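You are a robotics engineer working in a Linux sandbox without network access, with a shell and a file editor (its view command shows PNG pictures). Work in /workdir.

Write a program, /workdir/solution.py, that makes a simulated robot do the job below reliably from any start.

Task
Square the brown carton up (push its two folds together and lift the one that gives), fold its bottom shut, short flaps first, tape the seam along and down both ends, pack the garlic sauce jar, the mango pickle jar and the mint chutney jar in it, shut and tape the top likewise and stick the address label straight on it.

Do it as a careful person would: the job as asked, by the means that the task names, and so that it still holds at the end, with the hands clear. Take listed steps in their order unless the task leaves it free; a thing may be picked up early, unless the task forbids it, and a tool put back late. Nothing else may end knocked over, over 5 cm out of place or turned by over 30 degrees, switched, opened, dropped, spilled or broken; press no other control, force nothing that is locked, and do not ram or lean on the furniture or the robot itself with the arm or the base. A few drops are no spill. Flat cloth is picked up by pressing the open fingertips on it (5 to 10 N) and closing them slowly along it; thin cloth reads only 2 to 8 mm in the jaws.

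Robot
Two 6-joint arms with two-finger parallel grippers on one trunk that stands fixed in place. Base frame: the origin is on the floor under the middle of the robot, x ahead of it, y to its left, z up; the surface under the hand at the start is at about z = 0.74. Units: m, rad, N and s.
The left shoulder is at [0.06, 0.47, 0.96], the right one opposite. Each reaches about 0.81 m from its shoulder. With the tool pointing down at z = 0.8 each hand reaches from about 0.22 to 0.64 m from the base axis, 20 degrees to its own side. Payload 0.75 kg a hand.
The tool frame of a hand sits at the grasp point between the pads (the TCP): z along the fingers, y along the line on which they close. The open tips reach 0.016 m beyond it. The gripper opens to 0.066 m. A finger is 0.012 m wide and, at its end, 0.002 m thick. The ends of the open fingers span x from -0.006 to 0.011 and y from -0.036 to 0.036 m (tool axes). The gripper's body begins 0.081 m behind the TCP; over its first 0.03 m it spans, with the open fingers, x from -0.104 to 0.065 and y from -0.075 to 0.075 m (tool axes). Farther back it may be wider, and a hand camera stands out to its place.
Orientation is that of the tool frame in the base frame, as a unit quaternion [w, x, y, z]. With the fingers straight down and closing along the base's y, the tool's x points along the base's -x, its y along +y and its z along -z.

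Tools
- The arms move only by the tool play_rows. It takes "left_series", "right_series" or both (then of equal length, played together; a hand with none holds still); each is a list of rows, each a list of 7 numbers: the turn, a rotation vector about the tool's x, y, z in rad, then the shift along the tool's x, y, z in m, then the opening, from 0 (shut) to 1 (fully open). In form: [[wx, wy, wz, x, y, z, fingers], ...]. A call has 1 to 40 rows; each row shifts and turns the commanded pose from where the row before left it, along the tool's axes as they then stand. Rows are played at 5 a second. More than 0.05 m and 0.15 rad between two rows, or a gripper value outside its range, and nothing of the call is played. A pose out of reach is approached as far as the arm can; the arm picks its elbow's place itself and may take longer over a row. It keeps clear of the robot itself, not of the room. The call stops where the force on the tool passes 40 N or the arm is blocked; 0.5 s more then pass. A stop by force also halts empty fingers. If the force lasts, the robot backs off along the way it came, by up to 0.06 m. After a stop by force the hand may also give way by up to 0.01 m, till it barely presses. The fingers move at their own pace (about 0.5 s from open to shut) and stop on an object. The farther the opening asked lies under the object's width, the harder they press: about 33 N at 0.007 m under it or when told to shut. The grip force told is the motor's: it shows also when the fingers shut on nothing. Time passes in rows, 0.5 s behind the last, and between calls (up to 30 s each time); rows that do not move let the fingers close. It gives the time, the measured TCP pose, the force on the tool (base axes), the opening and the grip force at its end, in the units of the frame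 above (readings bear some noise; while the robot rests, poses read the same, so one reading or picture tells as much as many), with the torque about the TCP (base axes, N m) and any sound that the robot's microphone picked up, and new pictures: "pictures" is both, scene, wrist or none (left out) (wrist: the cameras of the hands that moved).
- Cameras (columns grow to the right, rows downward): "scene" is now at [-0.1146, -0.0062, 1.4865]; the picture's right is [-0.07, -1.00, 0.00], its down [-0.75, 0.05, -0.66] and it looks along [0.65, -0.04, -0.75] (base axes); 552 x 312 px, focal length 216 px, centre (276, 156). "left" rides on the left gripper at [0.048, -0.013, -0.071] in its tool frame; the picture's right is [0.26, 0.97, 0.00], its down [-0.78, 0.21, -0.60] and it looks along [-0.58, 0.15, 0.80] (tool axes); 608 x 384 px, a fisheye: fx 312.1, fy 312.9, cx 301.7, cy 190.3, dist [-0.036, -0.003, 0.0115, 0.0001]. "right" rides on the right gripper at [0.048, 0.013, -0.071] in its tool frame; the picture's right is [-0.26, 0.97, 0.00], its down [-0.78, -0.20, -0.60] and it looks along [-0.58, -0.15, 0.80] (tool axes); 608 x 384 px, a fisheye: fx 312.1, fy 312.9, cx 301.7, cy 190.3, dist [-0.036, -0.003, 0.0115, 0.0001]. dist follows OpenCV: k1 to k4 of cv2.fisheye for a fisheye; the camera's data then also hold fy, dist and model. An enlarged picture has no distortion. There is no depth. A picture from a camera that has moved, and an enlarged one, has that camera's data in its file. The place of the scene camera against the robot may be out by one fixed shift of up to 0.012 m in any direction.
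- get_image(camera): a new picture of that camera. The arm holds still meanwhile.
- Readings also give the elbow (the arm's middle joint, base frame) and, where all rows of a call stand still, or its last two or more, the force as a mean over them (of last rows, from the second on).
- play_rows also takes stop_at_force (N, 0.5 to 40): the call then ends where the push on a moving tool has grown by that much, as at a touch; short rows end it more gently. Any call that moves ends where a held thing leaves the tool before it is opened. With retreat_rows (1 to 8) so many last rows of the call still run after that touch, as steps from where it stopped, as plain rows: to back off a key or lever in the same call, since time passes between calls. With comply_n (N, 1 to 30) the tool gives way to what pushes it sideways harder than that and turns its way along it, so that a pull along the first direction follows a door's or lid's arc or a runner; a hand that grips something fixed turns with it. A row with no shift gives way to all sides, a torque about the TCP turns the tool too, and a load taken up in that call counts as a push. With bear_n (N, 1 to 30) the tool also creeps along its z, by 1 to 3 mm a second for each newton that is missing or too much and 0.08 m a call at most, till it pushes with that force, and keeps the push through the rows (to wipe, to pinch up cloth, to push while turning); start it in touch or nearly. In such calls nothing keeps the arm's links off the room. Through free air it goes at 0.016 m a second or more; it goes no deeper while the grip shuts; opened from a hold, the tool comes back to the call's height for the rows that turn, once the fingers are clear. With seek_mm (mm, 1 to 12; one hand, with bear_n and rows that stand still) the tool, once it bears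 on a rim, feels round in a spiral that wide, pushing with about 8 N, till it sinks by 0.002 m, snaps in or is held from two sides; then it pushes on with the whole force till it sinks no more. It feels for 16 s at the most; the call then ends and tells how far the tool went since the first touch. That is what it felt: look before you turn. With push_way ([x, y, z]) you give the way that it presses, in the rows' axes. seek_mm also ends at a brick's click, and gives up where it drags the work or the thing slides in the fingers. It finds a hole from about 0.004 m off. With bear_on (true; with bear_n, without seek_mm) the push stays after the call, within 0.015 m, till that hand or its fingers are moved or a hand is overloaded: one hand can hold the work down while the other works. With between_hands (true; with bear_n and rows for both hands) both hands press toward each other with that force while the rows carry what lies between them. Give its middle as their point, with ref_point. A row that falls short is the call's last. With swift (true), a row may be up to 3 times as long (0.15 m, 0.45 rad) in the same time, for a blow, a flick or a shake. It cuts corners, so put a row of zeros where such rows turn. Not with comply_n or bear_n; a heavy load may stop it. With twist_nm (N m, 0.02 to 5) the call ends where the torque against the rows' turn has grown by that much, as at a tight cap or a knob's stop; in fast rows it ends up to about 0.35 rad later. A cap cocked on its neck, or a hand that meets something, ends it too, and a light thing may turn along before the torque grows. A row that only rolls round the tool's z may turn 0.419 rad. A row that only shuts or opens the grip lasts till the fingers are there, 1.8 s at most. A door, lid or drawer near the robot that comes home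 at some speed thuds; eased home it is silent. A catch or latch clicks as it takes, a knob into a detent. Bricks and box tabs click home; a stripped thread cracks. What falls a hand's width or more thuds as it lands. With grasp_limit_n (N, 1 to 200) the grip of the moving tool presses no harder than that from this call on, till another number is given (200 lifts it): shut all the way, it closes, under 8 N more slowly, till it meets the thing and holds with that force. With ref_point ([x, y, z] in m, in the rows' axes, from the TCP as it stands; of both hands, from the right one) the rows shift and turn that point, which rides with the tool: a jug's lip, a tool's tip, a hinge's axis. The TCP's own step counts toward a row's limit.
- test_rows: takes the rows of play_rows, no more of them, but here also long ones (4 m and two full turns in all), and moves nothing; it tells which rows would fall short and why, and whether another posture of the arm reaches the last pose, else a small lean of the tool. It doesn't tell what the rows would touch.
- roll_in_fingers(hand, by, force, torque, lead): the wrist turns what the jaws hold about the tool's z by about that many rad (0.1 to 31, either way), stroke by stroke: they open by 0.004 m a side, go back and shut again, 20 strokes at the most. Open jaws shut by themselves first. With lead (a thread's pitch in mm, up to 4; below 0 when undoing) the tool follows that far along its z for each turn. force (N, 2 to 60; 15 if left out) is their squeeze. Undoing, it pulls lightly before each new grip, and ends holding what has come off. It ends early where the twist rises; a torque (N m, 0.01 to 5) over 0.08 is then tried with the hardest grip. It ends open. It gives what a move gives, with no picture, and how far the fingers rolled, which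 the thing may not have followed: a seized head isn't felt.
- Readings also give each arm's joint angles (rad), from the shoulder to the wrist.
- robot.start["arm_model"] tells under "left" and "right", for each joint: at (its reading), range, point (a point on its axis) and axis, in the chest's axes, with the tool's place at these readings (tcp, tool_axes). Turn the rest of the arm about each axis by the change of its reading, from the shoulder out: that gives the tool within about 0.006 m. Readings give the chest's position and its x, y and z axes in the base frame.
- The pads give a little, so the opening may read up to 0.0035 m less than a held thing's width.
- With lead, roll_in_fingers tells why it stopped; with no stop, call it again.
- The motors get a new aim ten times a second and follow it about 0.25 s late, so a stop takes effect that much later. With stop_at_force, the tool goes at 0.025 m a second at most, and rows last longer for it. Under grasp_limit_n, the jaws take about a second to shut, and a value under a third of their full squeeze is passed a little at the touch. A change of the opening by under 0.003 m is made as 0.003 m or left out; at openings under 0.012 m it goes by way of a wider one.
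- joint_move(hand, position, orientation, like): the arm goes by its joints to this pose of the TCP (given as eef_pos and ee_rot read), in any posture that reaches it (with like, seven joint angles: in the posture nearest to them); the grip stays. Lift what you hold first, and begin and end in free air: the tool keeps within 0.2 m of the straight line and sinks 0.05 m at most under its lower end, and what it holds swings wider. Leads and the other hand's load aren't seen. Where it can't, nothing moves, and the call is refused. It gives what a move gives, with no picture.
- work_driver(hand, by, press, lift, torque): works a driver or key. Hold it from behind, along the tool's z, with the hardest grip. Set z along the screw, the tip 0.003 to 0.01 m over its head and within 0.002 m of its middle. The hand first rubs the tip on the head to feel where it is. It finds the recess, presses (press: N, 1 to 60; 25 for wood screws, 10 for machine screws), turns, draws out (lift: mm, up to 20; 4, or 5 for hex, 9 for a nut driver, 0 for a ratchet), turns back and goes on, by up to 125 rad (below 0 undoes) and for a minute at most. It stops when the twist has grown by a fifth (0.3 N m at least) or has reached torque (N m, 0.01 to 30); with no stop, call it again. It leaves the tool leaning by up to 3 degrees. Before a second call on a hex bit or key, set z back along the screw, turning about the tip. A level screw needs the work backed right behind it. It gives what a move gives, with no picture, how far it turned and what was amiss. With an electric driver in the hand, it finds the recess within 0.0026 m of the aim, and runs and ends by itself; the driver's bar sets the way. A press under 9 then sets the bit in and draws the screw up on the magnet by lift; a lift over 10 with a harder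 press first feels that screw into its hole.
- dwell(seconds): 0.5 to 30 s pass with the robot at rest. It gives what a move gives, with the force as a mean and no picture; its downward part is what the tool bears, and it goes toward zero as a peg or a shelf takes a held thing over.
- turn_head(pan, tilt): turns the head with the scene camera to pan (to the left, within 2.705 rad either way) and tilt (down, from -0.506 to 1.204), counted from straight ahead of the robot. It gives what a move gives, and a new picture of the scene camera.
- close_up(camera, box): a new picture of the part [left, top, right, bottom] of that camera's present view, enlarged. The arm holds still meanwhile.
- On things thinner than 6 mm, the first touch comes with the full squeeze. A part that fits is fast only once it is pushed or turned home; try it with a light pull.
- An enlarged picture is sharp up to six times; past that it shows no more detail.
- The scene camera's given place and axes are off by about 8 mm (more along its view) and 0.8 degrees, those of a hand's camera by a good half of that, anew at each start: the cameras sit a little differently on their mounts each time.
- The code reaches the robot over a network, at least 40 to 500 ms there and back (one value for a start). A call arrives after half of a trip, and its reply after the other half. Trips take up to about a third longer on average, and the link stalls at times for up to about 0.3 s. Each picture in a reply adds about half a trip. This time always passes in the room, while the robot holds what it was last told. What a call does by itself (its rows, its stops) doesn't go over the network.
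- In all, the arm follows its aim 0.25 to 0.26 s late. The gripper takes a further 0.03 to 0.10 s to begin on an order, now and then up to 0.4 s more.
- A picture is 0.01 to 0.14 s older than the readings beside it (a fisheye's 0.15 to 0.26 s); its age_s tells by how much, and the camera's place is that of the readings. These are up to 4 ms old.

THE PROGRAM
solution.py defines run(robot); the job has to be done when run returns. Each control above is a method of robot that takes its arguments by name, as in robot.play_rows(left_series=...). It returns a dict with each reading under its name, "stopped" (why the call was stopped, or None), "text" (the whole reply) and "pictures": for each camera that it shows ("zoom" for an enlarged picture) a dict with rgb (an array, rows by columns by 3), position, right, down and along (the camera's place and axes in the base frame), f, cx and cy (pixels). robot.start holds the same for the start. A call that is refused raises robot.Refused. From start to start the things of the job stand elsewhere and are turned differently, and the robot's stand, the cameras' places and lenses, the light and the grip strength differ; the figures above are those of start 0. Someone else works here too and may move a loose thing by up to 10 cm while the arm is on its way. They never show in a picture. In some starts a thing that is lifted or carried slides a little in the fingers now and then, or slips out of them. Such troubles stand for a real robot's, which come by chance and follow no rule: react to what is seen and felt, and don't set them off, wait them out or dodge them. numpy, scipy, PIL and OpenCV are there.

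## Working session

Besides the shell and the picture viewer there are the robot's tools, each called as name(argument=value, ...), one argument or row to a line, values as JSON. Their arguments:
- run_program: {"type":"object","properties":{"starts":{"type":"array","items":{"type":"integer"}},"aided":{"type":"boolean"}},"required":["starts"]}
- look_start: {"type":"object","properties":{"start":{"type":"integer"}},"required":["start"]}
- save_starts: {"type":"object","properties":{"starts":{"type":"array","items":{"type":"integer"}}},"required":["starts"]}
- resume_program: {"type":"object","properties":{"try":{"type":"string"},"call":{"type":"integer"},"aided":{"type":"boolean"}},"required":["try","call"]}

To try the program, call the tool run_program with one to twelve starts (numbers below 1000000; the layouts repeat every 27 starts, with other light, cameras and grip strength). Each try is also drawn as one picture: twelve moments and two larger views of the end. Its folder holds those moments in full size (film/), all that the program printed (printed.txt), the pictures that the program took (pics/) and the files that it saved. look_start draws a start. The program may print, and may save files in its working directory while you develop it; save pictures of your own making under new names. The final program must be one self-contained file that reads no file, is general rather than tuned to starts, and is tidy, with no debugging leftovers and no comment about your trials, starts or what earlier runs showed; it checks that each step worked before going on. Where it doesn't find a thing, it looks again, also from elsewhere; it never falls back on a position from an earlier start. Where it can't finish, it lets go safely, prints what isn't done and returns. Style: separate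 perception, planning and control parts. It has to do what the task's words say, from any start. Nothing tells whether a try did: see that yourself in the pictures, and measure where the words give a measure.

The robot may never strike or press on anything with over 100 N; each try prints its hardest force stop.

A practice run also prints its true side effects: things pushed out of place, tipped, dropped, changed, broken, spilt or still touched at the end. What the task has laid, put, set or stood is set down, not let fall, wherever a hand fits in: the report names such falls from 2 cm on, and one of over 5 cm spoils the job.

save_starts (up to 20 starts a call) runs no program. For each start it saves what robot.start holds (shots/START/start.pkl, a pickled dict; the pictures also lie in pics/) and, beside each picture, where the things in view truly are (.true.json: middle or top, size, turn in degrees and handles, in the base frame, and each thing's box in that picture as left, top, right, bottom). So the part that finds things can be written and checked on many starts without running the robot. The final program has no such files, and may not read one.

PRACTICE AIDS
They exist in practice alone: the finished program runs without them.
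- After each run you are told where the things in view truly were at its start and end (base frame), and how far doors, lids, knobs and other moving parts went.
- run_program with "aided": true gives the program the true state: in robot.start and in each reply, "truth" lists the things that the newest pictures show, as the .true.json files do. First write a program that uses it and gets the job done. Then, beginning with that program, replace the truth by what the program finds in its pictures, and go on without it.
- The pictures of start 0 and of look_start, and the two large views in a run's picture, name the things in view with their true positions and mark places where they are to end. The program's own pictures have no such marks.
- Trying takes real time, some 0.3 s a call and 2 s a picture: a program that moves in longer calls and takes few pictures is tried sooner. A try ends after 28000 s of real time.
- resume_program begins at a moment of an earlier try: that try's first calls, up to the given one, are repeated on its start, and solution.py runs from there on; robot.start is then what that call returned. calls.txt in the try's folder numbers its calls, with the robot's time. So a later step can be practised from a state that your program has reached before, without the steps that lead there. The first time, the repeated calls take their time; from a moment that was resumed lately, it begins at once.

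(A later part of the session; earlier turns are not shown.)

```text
Trouble in taping the top: the tape gun is not to be seen in the hand
Trouble in taping the top: stopped in row 4 (right hand): the force on the tool passed its limit at 40 N (the readings are from after the stop)
Trouble in taping the top: stopped in row 4 (right hand): the force on the tool passed its limit at 40 N (the readings are from after the stop)
Trouble in taping the top: stopped in row 4 (right hand): the force on the tool passed its limit at 40 N (the readings are from after the stop)
Trouble in letting go: stopped in row 4 (right hand): the force on the tool passed its limit at 40 N (the readings are from after the stop)
Not done: taping the top, sticking the label on

start 1105: the program ran to its end; ended at 1336 s after 753 calls; force stops 0; side effects: none; picture: runs/096_start1105/film.png
truly, at the start (base frame, m): brown carton middle [0.438, -0.071, 0.742], turned -93.0 degrees; garlic sauce jar middle [0.345, 0.298, 0.782], turned -52.0 degrees; brown carton inside top [0.394, -0.069, 0.813], turned -93.0 degrees; mango pickle jar middle [0.394, 0.235, 0.782], turned -52.0 degrees; mint chutney jar middle [0.443, 0.172, 0.782], turned -52.0 degrees; address label middle [0.594, 0.259, 0.815], turned -104.0 degrees; brown carton left bottom flap middle [0.357, -0.032, 0.748], turned to 0.0 degrees (shut 90.0, open 0.0); brown carton front bottom flap middle [0.352, -0.067, 0.742], turned to 0.0 degrees (shut 90.0, open 0.0); brown carton left wall middle [0.44, -0.036, 0.748], turned to 2.0 degrees (shut 90.0, open 0.0); brown carton back bottom flap middle [0.345, -0.207, 0.751], turned to 0.0 degrees (shut 90.0, open 0.0); brown carton back wall middle [0.431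, -0.211, 0.751], turned to 178.0 degrees (shut 90.0, open 0.0); brown carton left top flap middle [0.522, -0.04, 0.748], turned to 0.0 degrees (shut 90.0, open 0.0); brown carton front top flap middle [0.524, -0.075, 0.742], turned to 0.0 degrees (shut 90.0, open 0.0); preserves board middle [0.394, 0.235, 0.744], turned -52.0 degrees; brown carton back top flap middle [0.518, -0.215, 0.751], turned to 0.0 degrees (shut 90.0, open 0.0); label feeder middle [0.626, 0.251, 0.777], turned -104.0 degrees
truly, at the end (base frame, m): brown carton middle [0.441, -0.085, 0.792], turned -46.0 degrees; garlic sauce jar middle [0.38, -0.074, 0.78], turned 32.0 degrees; address label middle [0.411, -0.11, 0.845], turned -136.0 degrees; brown carton back top flap middle [0.364, -0.16, 0.843], turned to 89.9 degrees (shut 90.0, open 0.0); brown carton back wall middle [0.338, -0.185, 0.792], turned to 90.2 degrees (shut 90.0, open 0.0); brown carton right top flap middle [0.439, -0.186, 0.839], turned to 89.8 degrees (shut 90.0, open 0.0); red tape gun middle [0.466, -0.437, 0.769], turned 9.0 degrees; preserves board middle [0.393, 0.234, 0.744], turned -52.0 degrees; brown carton right wall middle [0.464, -0.212, 0.792], turned to 89.8 degrees (shut 90.0, open 0.0); brown carton left top flap middle [0.34, -0.084, 0.839], turned to 89.8 degrees (shut 90.0, open 0.0); brown carton front top flap middle [0.415, -0.11, 0.843], turned to 90.2 degrees (shut 90.0, open 0.0)
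truly, parts that move: brown carton left bottom flap turns from 90 (shut) to 0 (open) degrees: 0 at the start, 0 to 90 on the way, 89.7 at the end; brown carton front bottom flap turns from 90 (shut) to 0 (open) degrees: 0 at the start, 0 to 90.3 on the way, 90 at the end; brown carton left wall turns from 90 (shut) to 0 (open) degrees: 2 at the start, 2 to 135 on the way, 89.8 at the end; brown carton back bottom flap turns from 90 (shut) to 0 (open) degrees: 0 at the start, 0 to 90.4 on the way, 90 at the end; brown carton back wall turns from 90 (shut) to 0 (open) degrees: 178 at the start, 45 to 178 on the way, 90.2 at the end; brown carton left top flap turns from 90 (shut) to 0 (open) degrees: 0 at the start, -1 to 90 on the way, 89.8 at the end; brown carton front top flap turns from 90 (shut) to 0 (open) degrees: 0 at the start, 0 to 90.3 on the way, 90.2 at the end; brown carton back top flap turns from 90 (shut) to 0 (open) degrees: 0 at the start, -1.9 to 90.3 on the way, 89.9 at the end
Trouble in taping the bottom: the gun's roller does not run as it should
Trouble in taping the bottom: the gun's roller does not run as it should
Trouble in packing the jars: the right hand has missed the mango pickle jar
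The carton is packed, taped and labelled.

start 1106: the program ran to its end; ended at 1256 s after 631 calls; force stops 0; side effects: none; picture: runs/096_start1106/film.png
truly, at the start (base frame, m): brown carton middle [0.416, -0.14, 0.742], turned -125.0 degrees; garlic sauce jar middle [0.322, 0.213, 0.782], turned -64.0 degrees; brown carton inside top [0.379, -0.115, 0.813], turned -125.0 degrees; mango pickle jar middle [0.357, 0.141, 0.782], turned -64.0 degrees; mint chutney jar middle [0.392, 0.069, 0.782], turned -64.0 degrees; address label middle [0.538, 0.215, 0.815], turned -124.0 degrees; preserves board middle [0.357, 0.141, 0.744], turned -64.0 degrees; brown carton left bottom flap middle [0.368, -0.065, 0.748], turned to 0.0 degrees (shut 90.0, open 0.0); brown carton front bottom flap middle [0.345, -0.091, 0.742], turned to 0.0 degrees (shut 90.0, open 0.0); brown carton back bottom flap middle [0.265, -0.206, 0.751], turned to 0.0 degrees (shut 90.0, open 0.0); brown carton left wall middle [0.436, -0.112, 0.748], turned to 2.0 degrees (shut 90.0, open 0.0); label feeder middle [0.566, 0.196, 0.777], turned -124.0 degrees; brown carton back wall middle [0.336, -0.255, 0.751], turned to 178.0 degrees (shut 90.0, open 0.0); brown carton left top flap middle [0.504, -0.159, 0.748], turned to 0.0 degrees (shut 90.0, open 0.0); brown carton front top flap middle [0.487, -0.19, 0.742], turned to 0.0 degrees (shut 90.0, open 0.0); brown carton back top flap middle [0.407, -0.305, 0.751], turned to 0.0 degrees (shut 90.0, open 0.0)
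truly, at the end (base frame, m): brown carton middle [0.443, -0.083, 0.792], turned -46.0 degrees; garlic sauce jar middle [0.382, -0.069, 0.78], turned 67.0 degrees; address label middle [0.417, -0.11, 0.845], turned -135.0 degrees; striped tea towel middle [-0.034, 0.63, 0.987], its own corners [[0.107, 0.637, 0.862], [-0.168, 0.643, 0.861], [-0.168, 0.621, 0.87], [0.106, 0.625, 0.869]], 6% lying open; brown carton back top flap middle [0.364, -0.157, 0.843], turned to 89.9 degrees (shut 90.0, open 0.0); red tape gun middle [0.445, -0.459, 0.769], turned -11.0 degrees; brown carton back wall middle [0.339, -0.182, 0.792], turned to 89.7 degrees (shut 90.0, open 0.0); brown carton right top flap middle [0.44, -0.183, 0.839], turned to 89.9 degrees (shut 90.0, open 0.0); brown carton right wall middle [0.465, -0.209, 0.792], turned to 90.3 degrees (shut 90.0, open 0.0); brown carton left top flap middle [0.341, -0.081, 0.839], turned to 89.9 degrees (shut 90.0, open 0.0); brown carton front top flap middle [0.417, -0.108, 0.843], turned to 90.2 degrees (shut 90.0, open 0.0); preserves board middle [0.357, 0.141, 0.744], turned -64.0 degrees
truly, parts that move: brown carton left bottom flap turns from 90 (shut) to 0 (open) degrees: 0 at the start, 0 to 90 on the way, 89.7 at the end; brown carton front bottom flap turns from 90 (shut) to 0 (open) degrees: 0 at the start, 0 to 90.3 on the way, 90 at the end; brown carton back bottom flap turns from 90 (shut) to 0 (open) degrees: 0 at the start, 0 to 90.3 on the way, 90 at the end; brown carton left wall turns from 90 (shut) to 0 (open) degrees: 2 at the start, 2 to 135 on the way, 90.3 at the end; brown carton back wall turns from 90 (shut) to 0 (open) degrees: 178 at the start, 45 to 178 on the way, 89.7 at the end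; brown carton left top flap turns from 90 (shut) to 0 (open) degrees: 0 at the start, 0 to 90 on the way, 89.9 at the end; brown carton front top flap turns from 90 (shut) to 0 (open) degrees: 0 at the start, -1.1 to 90.2 on the way, 90.2 at the end; brown carton back top flap turns from 90 (shut) to 0 (open) degrees: 0 at the start, -1.9 to 90.3 on the way, 89.9 at the end
Trouble in sticking the label on: it found no way there; nothing moved
Trouble in sticking the label on: a pose was out of reach
The carton is packed, taped and labelled.

start 1083: the program ran to its end; ended at 1014 s after 547 calls; force stops 0; side effects: none; picture: runs/096_start1083/film.png
truly, at the start (base frame, m): brown carton middle [0.486, -0.062, 0.742], turned -98.0 degrees; garlic sauce jar middle [0.313, 0.415, 0.782], turned -81.0 degrees; brown carton inside top [0.442, -0.056, 0.813], turned -98.0 degrees; mango pickle jar middle [0.325, 0.336, 0.782], turned -81.0 degrees; mint chutney jar middle [0.337, 0.257, 0.782], turned -81.0 degrees; address label middle [0.492, 0.272, 0.815], turned -69.0 degrees; brown carton left bottom flap middle [0.409, -0.017, 0.748], turned to 0.0 degrees (shut 90.0, open 0.0); brown carton front bottom flap middle [0.401, -0.051, 0.742], turned to 0.0 degrees (shut 90.0, open 0.0); brown carton left wall middle [0.491, -0.027, 0.748], turned to 2.0 degrees (shut 90.0, open 0.0); preserves board middle [0.325, 0.336, 0.744], turned -81.0 degrees; brown carton back bottom flap middle [0.382, -0.19, 0.751], turned to 0.0 degrees (shut 90.0, open 0.0); label feeder middle [0.523, 0.284, 0.777], turned -69.0 degrees; brown carton left top flap middle [0.573, -0.038, 0.748], turned to 0.0 degrees (shut 90.0, open 0.0); brown carton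 back wall middle [0.468, -0.201, 0.751], turned to 178.0 degrees (shut 90.0, open 0.0); red napkin middle [0.578, 0.526, 0.755], its own corners [[0.609, 0.56, 0.741], [0.659, 0.51, 0.741], [0.622, 0.448, 0.741], [0.486, 0.602, 0.741]], 32% lying open; brown carton front top flap middle [0.572, -0.074, 0.742], turned to 0.0 degrees (shut 90.0, open 0.0)
truly, at the end (base frame, m): brown carton middle [0.442, -0.082, 0.792], turned -45.0 degrees; garlic sauce jar middle [0.379, -0.071, 0.78], turned 19.0 degrees; address label middle [0.416, -0.108, 0.845], turned -135.0 degrees; preserves board middle [0.325, 0.336, 0.744], turned -81.0 degrees; brown carton back top flap middle [0.366, -0.159, 0.843], turned to 89.8 degrees (shut 90.0, open 0.0); brown carton back wall middle [0.341, -0.184, 0.792], turned to 90.2 degrees (shut 90.0, open 0.0); red tape gun middle [0.448, -0.395, 0.769], turned -13.0 degrees; brown carton right top flap middle [0.442, -0.184, 0.839], turned to 89.9 degrees (shut 90.0, open 0.0); brown carton right wall middle [0.467, -0.209, 0.792], turned to 89.8 degrees (shut 90.0, open 0.0); brown carton left top flap middle [0.341, -0.083, 0.839], turned to 89.9 degrees (shut 90.0, open 0.0); brown carton front top flap middle [0.417, -0.108, 0.843], turned to 90.3 degrees (shut 90.0, open 0.0); label feeder middle [0.523, 0.284, 0.777], turned -69.0 degrees
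truly, parts that move: brown carton left bottom flap turns from 90 (shut) to 0 (open) degrees: 0 at the start, 0 to 90 on the way, 89.7 at the end; brown carton front bottom flap turns from 90 (shut) to 0 (open) degrees: 0 at the start, 0 to 90.3 on the way, 90 at the end; brown carton left wall turns from 90 (shut) to 0 (open) degrees: 2 at the start, 2 to 135 on the way, 89.8 at the end; brown carton back bottom flap turns from 90 (shut) to 0 (open) degrees: 0 at the start, -0.5 to 90.3 on the way, 90 at the end; brown carton left top flap turns from 90 (shut) to 0 (open) degrees: 0 at the start, 0 to 90 on the way, 89.9 at the end; brown carton back wall turns from 90 (shut) to 0 (open) degrees: 178 at the start, 45 to 178 on the way, 90.2 at the end; brown carton front top flap turns from 90 (shut) to 0 (open) degrees: 0 at the start, -0.9 to 90.3 on the way, 90.3 at the end; brown carton right bottom flap turns from 90 (shut) to 0 (open) degrees: -0 at the start, -0 to 90 on the way, 89.7 at the end
The carton is packed, taped and labelled.

start 1089: the program ran to its end; ended at 971 s after 536 calls; force stops 0; side effects: none; picture: runs/096_start1089/film.png
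truly, at the start (base frame, m): brown carton middle [0.46, -0.098, 0.742], turned -114.0 degrees; garlic sauce jar middle [0.309, 0.339, 0.782], turned -67.0 degrees; brown carton inside top [0.419, -0.08, 0.813], turned -114.0 degrees; mango pickle jar middle [0.34, 0.265, 0.782], turned -67.0 degrees; mint chutney jar middle [0.371, 0.191, 0.782], turned -67.0 degrees; address label middle [0.494, 0.208, 0.815], turned -93.0 degrees; label feeder middle [0.527, 0.207, 0.777], turned -93.0 degrees; red napkin middle [0.578, 0.476, 0.755], its own corners [[0.609, 0.51, 0.741], [0.659, 0.46, 0.741], [0.622, 0.398, 0.741], [0.486, 0.552, 0.741]], 32% lying open; preserves board middle [0.34, 0.265, 0.744], turned -67.0 degrees; brown carton left bottom flap middle [0.399, -0.032, 0.748], turned to 0.0 degrees (shut 90.0, open 0.0); brown carton front bottom flap middle [0.381, -0.063, 0.742], turned to 0.0 degrees (shut 90.0, open 0.0); brown carton back bottom flap middle [0.324, -0.191, 0.751], turned to 0.0 degrees (shut 90.0, open 0.0); brown carton left wall middle [0.474, -0.066, 0.748], turned to 2.0 degrees (shut 90.0, open 0.0); brown carton back wall middle [0.403, -0.226, 0.751], turned to 178.0 degrees (shut 90.0, open 0.0); brown carton left top flap middle [0.55, -0.1, 0.748], turned to 0.0 degrees (shut 90.0, open 0.0); brown carton front top flap middle [0.539, -0.133, 0.742], turned to 0.0 degrees (shut 90.0, open 0.0)
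truly, at the end (base frame, m): brown carton middle [0.438, -0.087, 0.792], turned -48.0 degrees; garlic sauce jar middle [0.376, -0.076, 0.78], turned 47.0 degrees; address label middle [0.406, -0.11, 0.845], turned -137.0 degrees; brown carton back top flap middle [0.358, -0.161, 0.843], turned to 89.8 degrees (shut 90.0, open 0.0); preserves board middle [0.34, 0.264, 0.744], turned -67.0 degrees; brown carton back wall middle [0.332, -0.185, 0.792], turned to 90.4 degrees (shut 90.0, open 0.0); brown carton right top flap middle [0.433, -0.189, 0.839], turned to 89.8 degrees (shut 90.0, open 0.0); red tape gun middle [0.446, -0.461, 0.769], turned -5.0 degrees; striped tea towel middle [-0.034, 0.68, 0.987], its own corners [[0.107, 0.687, 0.862], [-0.168, 0.693, 0.861], [-0.168, 0.671, 0.87], [0.106, 0.675, 0.869]], 6% lying open; brown carton right wall middle [0.457, -0.215, 0.792], turned to 89.6 degrees (shut 90.0, open 0.0); brown carton front top flap middle [0.411, -0.111, 0.843], turned to 90.2 degrees (shut 90.0, open 0.0); brown carton left top flap middle [0.337, -0.083, 0.839], turned to 89.8 degrees (shut 90.0, open 0.0)
truly, parts that move: brown carton left bottom flap turns from 90 (shut) to 0 (open) degrees: 0 at the start, 0 to 90 on the way, 89.7 at the end; brown carton front bottom flap turns from 90 (shut) to 0 (open) degrees: 0 at the start, 0 to 90.3 on the way, 90 at the end; brown carton back bottom flap turns from 90 (shut) to 0 (open) degrees: 0 at the start, 0 to 90.3 on the way, 90 at the end; brown carton left wall turns from 90 (shut) to 0 (open) degrees: 2 at the start, 2 to 135 on the way, 89.6 at the end; brown carton back wall turns from 90 (shut) to 0 (open) degrees: 178 at the start, 45 to 178 on the way, 90.4 at the end;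 brown carton left top flap turns from 90 (shut) to 0 (open) degrees: 0 at the start, -1.2 to 90 on the way, 89.8 at the end; brown carton front top flap turns from 90 (shut) to 0 (open) degrees: 0 at the start, -0.8 to 90.3 on the way, 90.2 at the end; brown carton back top flap turns from 90 (shut) to 0 (open) degrees: 0 at the start, -2.5 to 90.3 on the way, 89.8 at the end
The carton is packed, taped and labelled.

start 1097: the program ran to its end; ended at 1339 s after 626 calls; force stops 0; side effects: none; picture: runs/096_start1097/film.png
truly, at the start (base frame, m): brown carton middle [0.471, -0.099, 0.742], turned -62.0 degrees; garlic sauce jar middle [0.416, 0.319, 0.782], turned -101.0 degrees; brown carton inside top [0.431, -0.12, 0.813], turned -62.0 degrees; mango pickle jar middle [0.401, 0.241, 0.782], turned -101.0 degrees; mint chutney jar middle [0.385, 0.162, 0.782], turned -101.0 degrees; address label middle [0.572, 0.152, 0.815], turned -80.0 degrees; brown carton left bottom flap middle [0.381, -0.107, 0.748], turned to 0.0 degrees (shut 90.0, open 0.0); brown carton front bottom flap middle [0.394, -0.14, 0.742], turned to 0.0 degrees (shut 90.0, open 0.0); brown carton left wall middle [0.454, -0.068, 0.748], turned to 2.0 degrees (shut 90.0, open 0.0); preserves board middle [0.401, 0.241, 0.744], turned -101.0 degrees; brown carton left top flap middle [0.527, -0.03, 0.748], turned to 0.0 degrees (shut 90.0, open 0.0); brown carton back bottom flap middle [0.46, -0.263, 0.751], turned to 0.0 degrees (shut 90.0, open 0.0); brown carton front top flap middle [0.547, -0.059, 0.742], turned to 0.0 degrees (shut 90.0, open 0.0); brown carton back wall middle [0.536, -0.223, 0.751], turned to 178.0 degrees (shut 90.0, open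 0.0); label feeder middle [0.604, 0.157, 0.777], turned -80.0 degrees
truly, at the end (base frame, m): brown carton middle [0.44, -0.079, 0.792], turned -45.0 degrees; garlic sauce jar middle [0.379, -0.07, 0.78], turned -17.0 degrees; address label middle [0.414, -0.106, 0.845], turned -134.0 degrees; striped tea towel middle [0.016, 0.63, 0.987], its own corners [[0.157, 0.637, 0.862], [-0.118, 0.643, 0.861], [-0.118, 0.621, 0.87], [0.156, 0.625, 0.869]], 6% lying open; brown carton back top flap middle [0.365, -0.157, 0.843], turned to 89.8 degrees (shut 90.0, open 0.0); brown carton back wall middle [0.339, -0.182, 0.792], turned to 90.3 degrees (shut 90.0, open 0.0); brown carton right top flap middle [0.44, -0.181, 0.839], turned to 89.8 degrees (shut 90.0, open 0.0); preserves board middle [0.401, 0.241, 0.744], turned -101.0 degrees; red tape gun middle [0.489, -0.47, 0.769], turned 10.0 degrees; brown carton right wall middle [0.466, -0.206, 0.792], turned to 89.7 degrees (shut 90.0, open 0.0); brown carton left top flap middle [0.339, -0.081, 0.839], turned to 89.8 degrees (shut 90.0, open 0.0); brown carton front top flap middle [0.415, -0.105, 0.843], turned to 90.2 degrees (shut 90.0, open 0.0)
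truly, parts that move: brown carton left bottom flap turns from 90 (shut) to 0 (open) degrees: 0 at the start, 0 to 90 on the way, 89.7 at the end; brown carton front bottom flap turns from 90 (shut) to 0 (open) degrees: 0 at the start, 0 to 90.3 on the way, 90 at the end; brown carton left wall turns from 90 (shut) to 0 (open) degrees: 2 at the start, 2 to 135 on the way, 89.7 at the end; brown carton left top flap turns from 90 (shut) to 0 (open) degrees: 0 at the start, 0 to 90 on the way, 89.8 at the end; brown carton back bottom flap turns from 90 (shut) to 0 (open) degrees: 0 at the start, -0.8 to 90.3 on the way, 90 at the end; brown carton front top flap turns from 90 (shut) to 0 (open) degrees: 0 at the start, -1.2 to 90.3 on the way, 90.2 at the end; brown carton back wall turns from 90 (shut) to 0 (open) degrees: 178 at the start, 45 to 178 on the way, 90.3 at the end; brown carton back top flap turns from 90 (shut) to 0 (open) degrees: 0 at the start, -1.6 to 90.3 on the way, 89.8 at the end
Trouble in taping the bottom: the gun's roller does not run as it should
Trouble in packing the jars: the mango pickle jar has slipped out of the left hand
The carton is packed, taped and labelled.

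start 1098: the program ran to its end; ended at 1105 s after 562 calls; force stops 0; side effects: none; picture: runs/096_start1098/film.png
truly, at the start (base frame, m): garlic sauce jar middle [0.478, 0.107, 0.782], turned -176.0 degrees; brown carton inside top [0.416, -0.116, 0.813], turned -109.0 degrees; mango pickle jar middle [0.398, 0.101, 0.782], turned -176.0 degrees; mint chutney jar middle [0.318, 0.095, 0.782], turned -176.0 degrees; address label middle [0.593, 0.193, 0.815], turned -96.0 degrees; preserves board middle [0.398, 0.101, 0.744], turned -176.0 degrees; brown carton front bottom flap middle [0.377, -0.103, 0.742], turned to 0.0 degrees (shut 90.0, open 0.0); brown carton left bottom flap middle [0.392, -0.071, 0.748], turned to 0.0 degrees (shut 90.0, open 0.0); brown carton back bottom flap middle [0.332, -0.235, 0.751], turned to 0.0 degrees (shut 90.0, open 0.0); brown carton left wall middle [0.47, -0.097, 0.748], turned to 2.0 degrees (shut 90.0, open 0.0); brown carton back wall middle [0.414, -0.263, 0.751], turned to 178.0 degrees (shut 90.0, open 0.0); brown carton left top flap middle [0.548, -0.124, 0.748], turned to 0.0 degrees (shut 90.0, open 0.0); brown carton front top flap middle [0.54, -0.158, 0.742], turned to 0.0 degrees (shut 90.0, open 0.0); brown carton back top flap middle [0.496, -0.291, 0.751], turned to 0.0 degrees (shut 90.0, open 0.0); label feeder middle [0.626, 0.189, 0.777], turned -96.0 degrees
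truly, at the end (base frame, m): brown carton middle [0.441, -0.081, 0.792], turned -45.0 degrees; garlic sauce jar middle [0.382, -0.07, 0.78], turned -122.0 degrees; address label middle [0.414, -0.107, 0.845], turned -134.0 degrees; striped tea towel middle [0.016, 0.63, 0.987], its own corners [[0.157, 0.637, 0.862], [-0.118, 0.643, 0.861], [-0.118, 0.621, 0.87], [0.156, 0.625, 0.869]], 6% lying open; brown carton back top flap middle [0.365, -0.158, 0.843], turned to 89.9 degrees (shut 90.0, open 0.0); brown carton back wall middle [0.34, -0.183, 0.792], turned to 90.2 degrees (shut 90.0, open 0.0); brown carton right top flap middle [0.441, -0.182, 0.839], turned to 89.9 degrees (shut 90.0, open 0.0); red tape gun middle [0.461, -0.471, 0.769], turned -10.0 degrees; brown carton right wall middle [0.466, -0.207, 0.792], turned to 89.8 degrees (shut 90.0, open 0.0); brown carton left top flap middle [0.34, -0.082, 0.839], turned to 89.9 degrees (shut 90.0, open 0.0); brown carton front top flap middle [0.416, -0.106, 0.843], turned to 90.2 degrees (shut 90.0, open 0.0)
truly, parts that move: brown carton front bottom flap turns from 90 (shut) to 0 (open) degrees: 0 at the start, 0 to 90.3 on the way, 90 at the end; brown carton left bottom flap turns from 90 (shut) to 0 (open) degrees: 0 at the start, 0 to 90 on the way, 89.7 at the end; brown carton back bottom flap turns from 90 (shut) to 0 (open) degrees: 0 at the start, -0.1 to 90.3 on the way, 90 at the end; brown carton left wall turns from 90 (shut) to 0 (open) degrees: 2 at the start, 2 to 135 on the way, 89.8 at the end; brown carton back wall turns from 90 (shut) to 0 (open) degrees: 178 at the start, 45 to 178 on the way, 90.2 at the end; brown carton left top flap turns from 90 (shut) to 0 (open) degrees: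 0 at the start, 0 to 90 on the way, 89.9 at the end; brown carton front top flap turns from 90 (shut) to 0 (open) degrees: 0 at the start, -0.3 to 90.3 on the way, 90.2 at the end; brown carton back top flap turns from 90 (shut) to 0 (open) degrees: 0 at the start, -1.2 to 90.3 on the way, 89.9 at the end
The carton is packed, taped and labelled.
```

```bash
cd /workdir && cp solution.py tmp/solution_096.py
ls runs/096_start1103 runs/096_start1103/film; ls runs/096_start1103/pics | tail -30; tail -40 runs/096_start1103/calls.txt | cut -c1-260
```

```text
runs/096_start1103:
calls.txt
film
film.png
pics
printed.txt
solution.py

runs/096_start1103/film:
00_0s.png
01_28s.png
02_79s.png
03_106s.png
04_162s.png
05_204s.png
06_297s.png
07_378s.png
08_525s.png
09_649s.png
10_852s.png
11_930s.png
453_zoom.json
453_zoom.png
459_zoom.json
459_zoom.png
475_zoom.json
475_zoom.png
479_zoom.json
479_zoom.png
484_zoom.json
484_zoom.png
489_zoom.json
489_zoom.png
497_zoom.json
497_zoom.png
500_right.json
500_right.png
503_right.json
503_right.png
512_zoom.json
512_zoom.png
513_zoom.json
513_zoom.png
515_right.json
515_right.png
517_right.json
517_right.png
522_zoom.json
522_zoom.png
523_zoom.json
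523_zoom.png
460 861.1 s play_rows
461 862.1 s play_rows
462 864.6 s play_rows
463 870.4 s play_rows
464 870.4 s close_up
465 870.6 s close_up
466 878.2 s play_rows
467 878.3 s get_image
468 879.9 s play_rows
469 880.0 s get_image
470 881.4 s play_rows
471 882.4 s play_rows
472 884.2 s play_rows
473 890.9 s play_rows
474 890.9 s close_up
475 891.2 s close_up
476 892.1 s play_rows
477 894.1 s play_rows
478 900.5 s play_rows
479 901.9 s play_rows
480 903.4 s play_rows
481 904.2 s joint_move
482 905.0 s play_rows
483 907.0 s play_rows
484 909.2 s play_rows
485 910.8 s play_rows
486 912.2 s play_rows
487 913.0 s joint_move
488 913.8 s play_rows
489 915.9 s play_rows
490 917.9 s play_rows
491 919.3 s play_rows
492 920.8 s play_rows
493 921.6 s joint_move
494 922.4 s play_rows
495 924.4 s play_rows
496 926.4 s play_rows
497 927.8 s play_rows
498 929.3 s play_rows
499 930.1 s joint_move
```

View /workdir/runs/096_start1103/film.png

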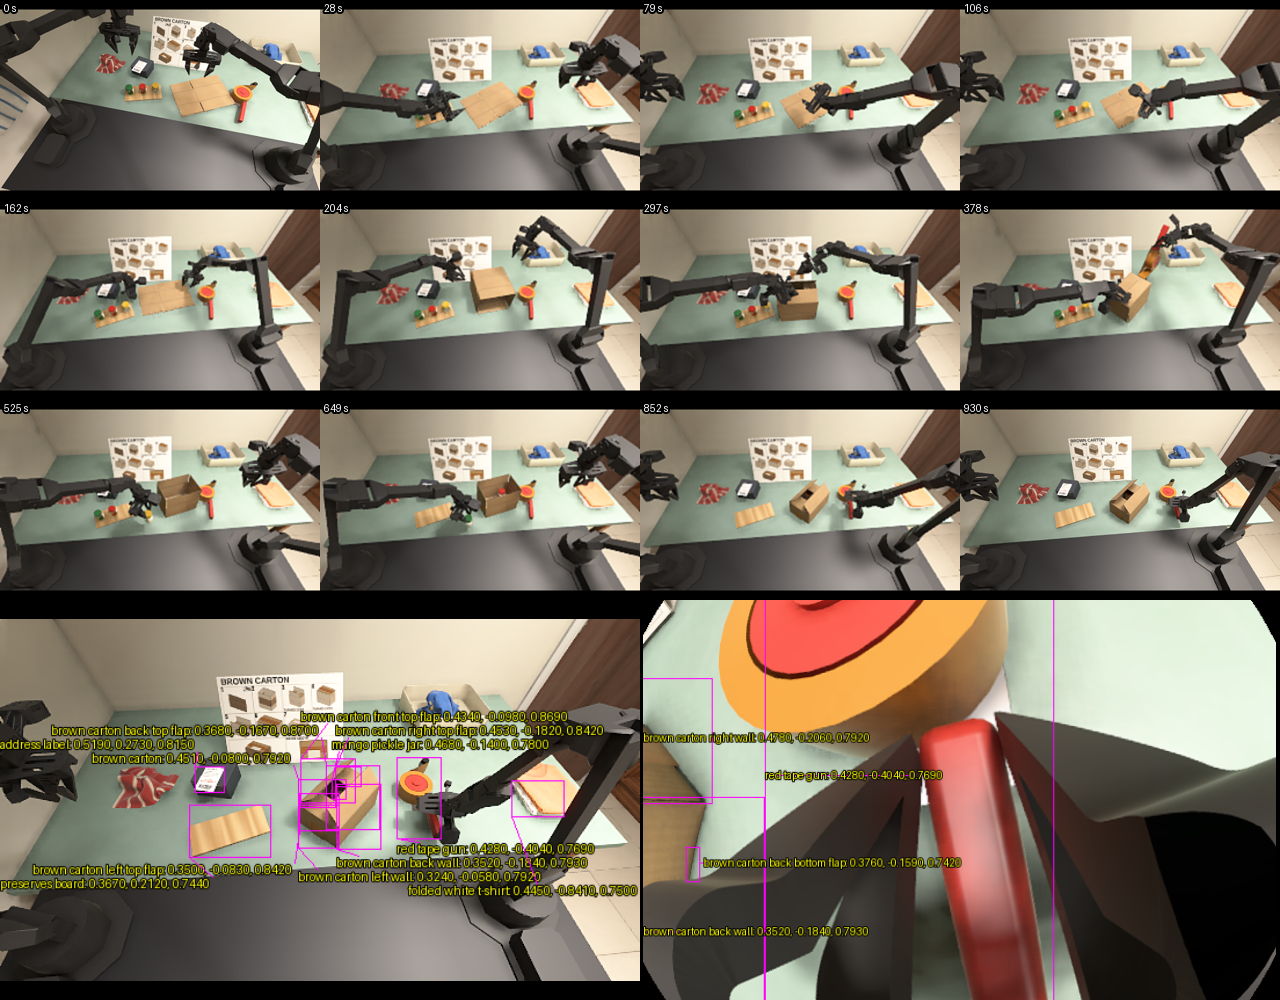

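```bash
cd /workdir && grep -n "^class \|^def \|^    def " src/g_job.py src/f_table.py src/b_control.py | cut -c1-150; wc -l src/*
```

```text
src/g_job.py:8:class Worker:
src/g_job.py:11:    def __init__(self, robot):
src/g_job.py:16:    def balls(self, hand, q=None, opening=0.0):
src/g_job.py:20:    def routes(self, goals, grips):
src/g_job.py:34:    def go(self, left=None, right=None, grips=None):
src/g_job.py:47:    def away(self, hand):
src/g_job.py:50:    def home(self, *hands):
src/g_job.py:53:    def start(self, *ways, exact=True):
src/g_job.py:59:    def lead(self, ways, first, last=None, speed=0.06):
src/g_job.py:63:    def press(self, hand, T, force):
src/g_job.py:67:    def approach(self, name, plan, find, hover):
src/g_job.py:83:    def meet_carton(self, plan, exact=True):
src/g_job.py:98:    def withdraw(self, *hands):
src/g_job.py:115:class Roller:
src/g_job.py:121:    def __init__(self, arms, lid, grip):
src/g_job.py:128:    def torn(self):
src/g_job.py:131:    def lead(self, keys, speed=0.05):
src/g_job.py:136:    def at(self, key, across=0.0, along=0.0):
src/g_job.py:142:    def hop(self, *places):
src/g_job.py:146:    def push(self, key, feel, times=1.0, shift=(0.0, 0.0)):
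src/g_job.py:164:    def stick(self, key, feel):
src/g_job.py:177:    def lay(self, keys, to_edge=False):
src/g_job.py:189:    def climb(self, keys):
src/g_job.py:197:    def stamp(self, keys):
src/g_job.py:214:class Job(Worker):
src/g_job.py:217:    def __init__(self, robot):
src/g_job.py:223:    def steps(self):
src/g_job.py:230:    def run(self):
src/g_job.py:238:    def attempt(self, name, step, tries=5):
src/g_job.py:249:    def let_go(self):
src/g_job.py:261:    def recover(self):
src/g_job.py:266:    def give_up(self):
src/g_job.py:278:    def look_round(self):
src/g_job.py:307:    def bring(self, station):
src/g_job.py:325:    def carry(self, goal):
src/g_job.py:346:    def turn_over(self):
src/g_job.py:365:    def square_up(self):
src/g_job.py:385:    def touch_folds(self, tube, square):
src/g_job.py:403:    def lift_fold(self, tube):
src/g_job.py:424:    def bend(self, tube, reached):
src/g_job.py:437:    def fold(self):
src/g_job.py:457:    def fold_shorts(self):
src/g_job.py:463:    def hook_longs(self):
src/g_job.py:483:    def fold_longs(self):
src/g_job.py:501:    def take_jar(self, hand, name, slant):
src/g_job.py:510:    def set_jar(self, way, foot):
src/g_job.py:524:    def stand_jar(self, hand, foot, slant):
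src/g_job.py:528:    def pack(self):
src/g_job.py:550:    def find_gun(self, hand):
src/g_job.py:558:    def take_gun(self):
src/g_job.py:569:    def lay_gun(self, place):
src/g_job.py:582:    def move_gun_aside(self):
src/g_job.py:593:    def hold_lid(self, way):
src/g_job.py:597:    def leave_lid(self, way):
src/g_job.py:601:    def show_gun(self):
src/g_job.py:607:    def lay_strip(self):
src/g_job.py:632:    def tape(self, last=False):
src/g_job.py:654:    def peel_label(self):
src/g_job.py:666:    def stick_label(self):
src/g_job.py:698:def run(robot):
src/f_table.py:7:class Eyes:
src/f_table.py:10:    def __init__(self, robot, arms):
src/f_table.py:14:    def open(self):
src/f_table.py:25:    def joints(self, name):
src/f_table.py:28:    def place(self, name):
src/f_table.py:31:    def _picture(self, name, point=None, half=None):
src/f_table.py:41:    def look(self, name, point=None, half=None):
src/f_table.py:54:class Table:
src/f_table.py:57:    def __init__(self, eyes):
src/f_table.py:65:    def jar_posts(self, but=()):
src/f_table.py:68:    def blocks(self, but=()):
src/f_table.py:80:    def all_blocks(self, but=()):
src/f_table.py:85:    def locate(self, look, T, within, turn):
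src/f_table.py:96:    def survey(self):
src/f_table.py:116:    def ground(self, point):
src/f_table.py:121:    def find_jar(self, name, hand=None):
src/f_table.py:132:    def note_jar(self, name, foot):
src/f_table.py:139:    def jar_stands(self, foot, hand):
src/f_table.py:143:    def spots(self):
src/f_table.py:149:    def find_gun(self, hand=None):
src/f_table.py:155:    def label_at(self, place, within=0.03, turn=7):
src/f_table.py:159:    def find_label(self, hand):
src/f_table.py:166:    def expect(self, carton, *others):
src/f_table.py:170:    def find_carton(self, within=0.05, turn=28, sure=0.72):
src/f_table.py:185:    def find_all(self):
src/f_table.py:191:    def view_of_carton(self, carton=None, camera="scene", more=0.0):
src/f_table.py:195:    def carton_is_still(self):
src/f_table.py:200:    def find_grip(self, grip):
src/f_table.py:208:    def seam_is_taped(self):
src/f_table.py:219:    def confirm_label(self, place):
src/b_control.py:10:def read_pose(reading, hand):
src/b_control.py:15:class Arm:
src/b_control.py:18:    def __init__(self, hand):
src/b_control.py:28:    def hold(self, name, load=None, burden=None):
src/b_control.py:32:    def command_for(self, q):
src/b_control.py:44:class Arms:
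src/b_control.py:47:    def __init__(self, robot):
src/b_control.py:58:    def take(self, reply):
src/b_control.py:65:    def read_joints(self, hand):
src/b_control.py:68:    def joints(self, hand):
src/b_control.py:71:    def pose(self, hand):
src/b_control.py:74:    def set_zero(self, hand, zero):
src/b_control.py:78:    def spot(self, hand, spot):
src/b_control.py:81:    def aim(self, hand):
src/b_control.py:84:    def miss(self, hand):
src/b_control.py:88:    def held(self):
src/b_control.py:91:    def gap(self, hand):
src/b_control.py:96:    def send(self, hand, T, q):
src/b_control.py:102:    def anchor(self, hand):
src/b_control.py:110:    def play(self, paths, **options):
src/b_control.py:141:    def _pass_straight_wrist(self, hand, path):
src/b_control.py:150:    def _judge_stop(self, reason, hands):
src/b_control.py:162:    def solve(self, hand, poses):
src/b_control.py:172:    def bearing(self, hand, poses, forces, spot=(0, 0, TIP)):
src/b_control.py:177:    def follow(self, left=None, right=None, grips=None, **options):
src/b_control.py:189:    def move(self, left=None, right=None, speed=0.2, grips=None, **options):
src/b_control.py:194:    def trace(self, left=None, right=None, speed=0.2, grips=None, **options):
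src/b_control.py:208:    def swing(self, left=None, right=None, grips=None):
src/b_control.py:225:    def grip(self, left=None, right=None, **options):
src/b_control.py:229:    def settle(self, hand, back=0.01 * Z, within=0.0015, along=None, tries=4):
src/b_control.py:240:    def grasp(self, hand, name, least, most, load=None, burden=None):
src/b_control.py:249:    def release(self, hand, opening):
src/b_control.py:253:    def dwell(self, seconds):
src/b_control.py:256:    def rest(self, *hands):
      0 src/__pycache__
    219 src/a_geometry.py
    260 src/b_control.py
    135 src/c_space.py
    773 src/d_plan.py
    505 src/e_see.py
    223 src/f_table.py
    699 src/g_job.py
   2814 totalwc: src/__pycache__: Is a directory
```

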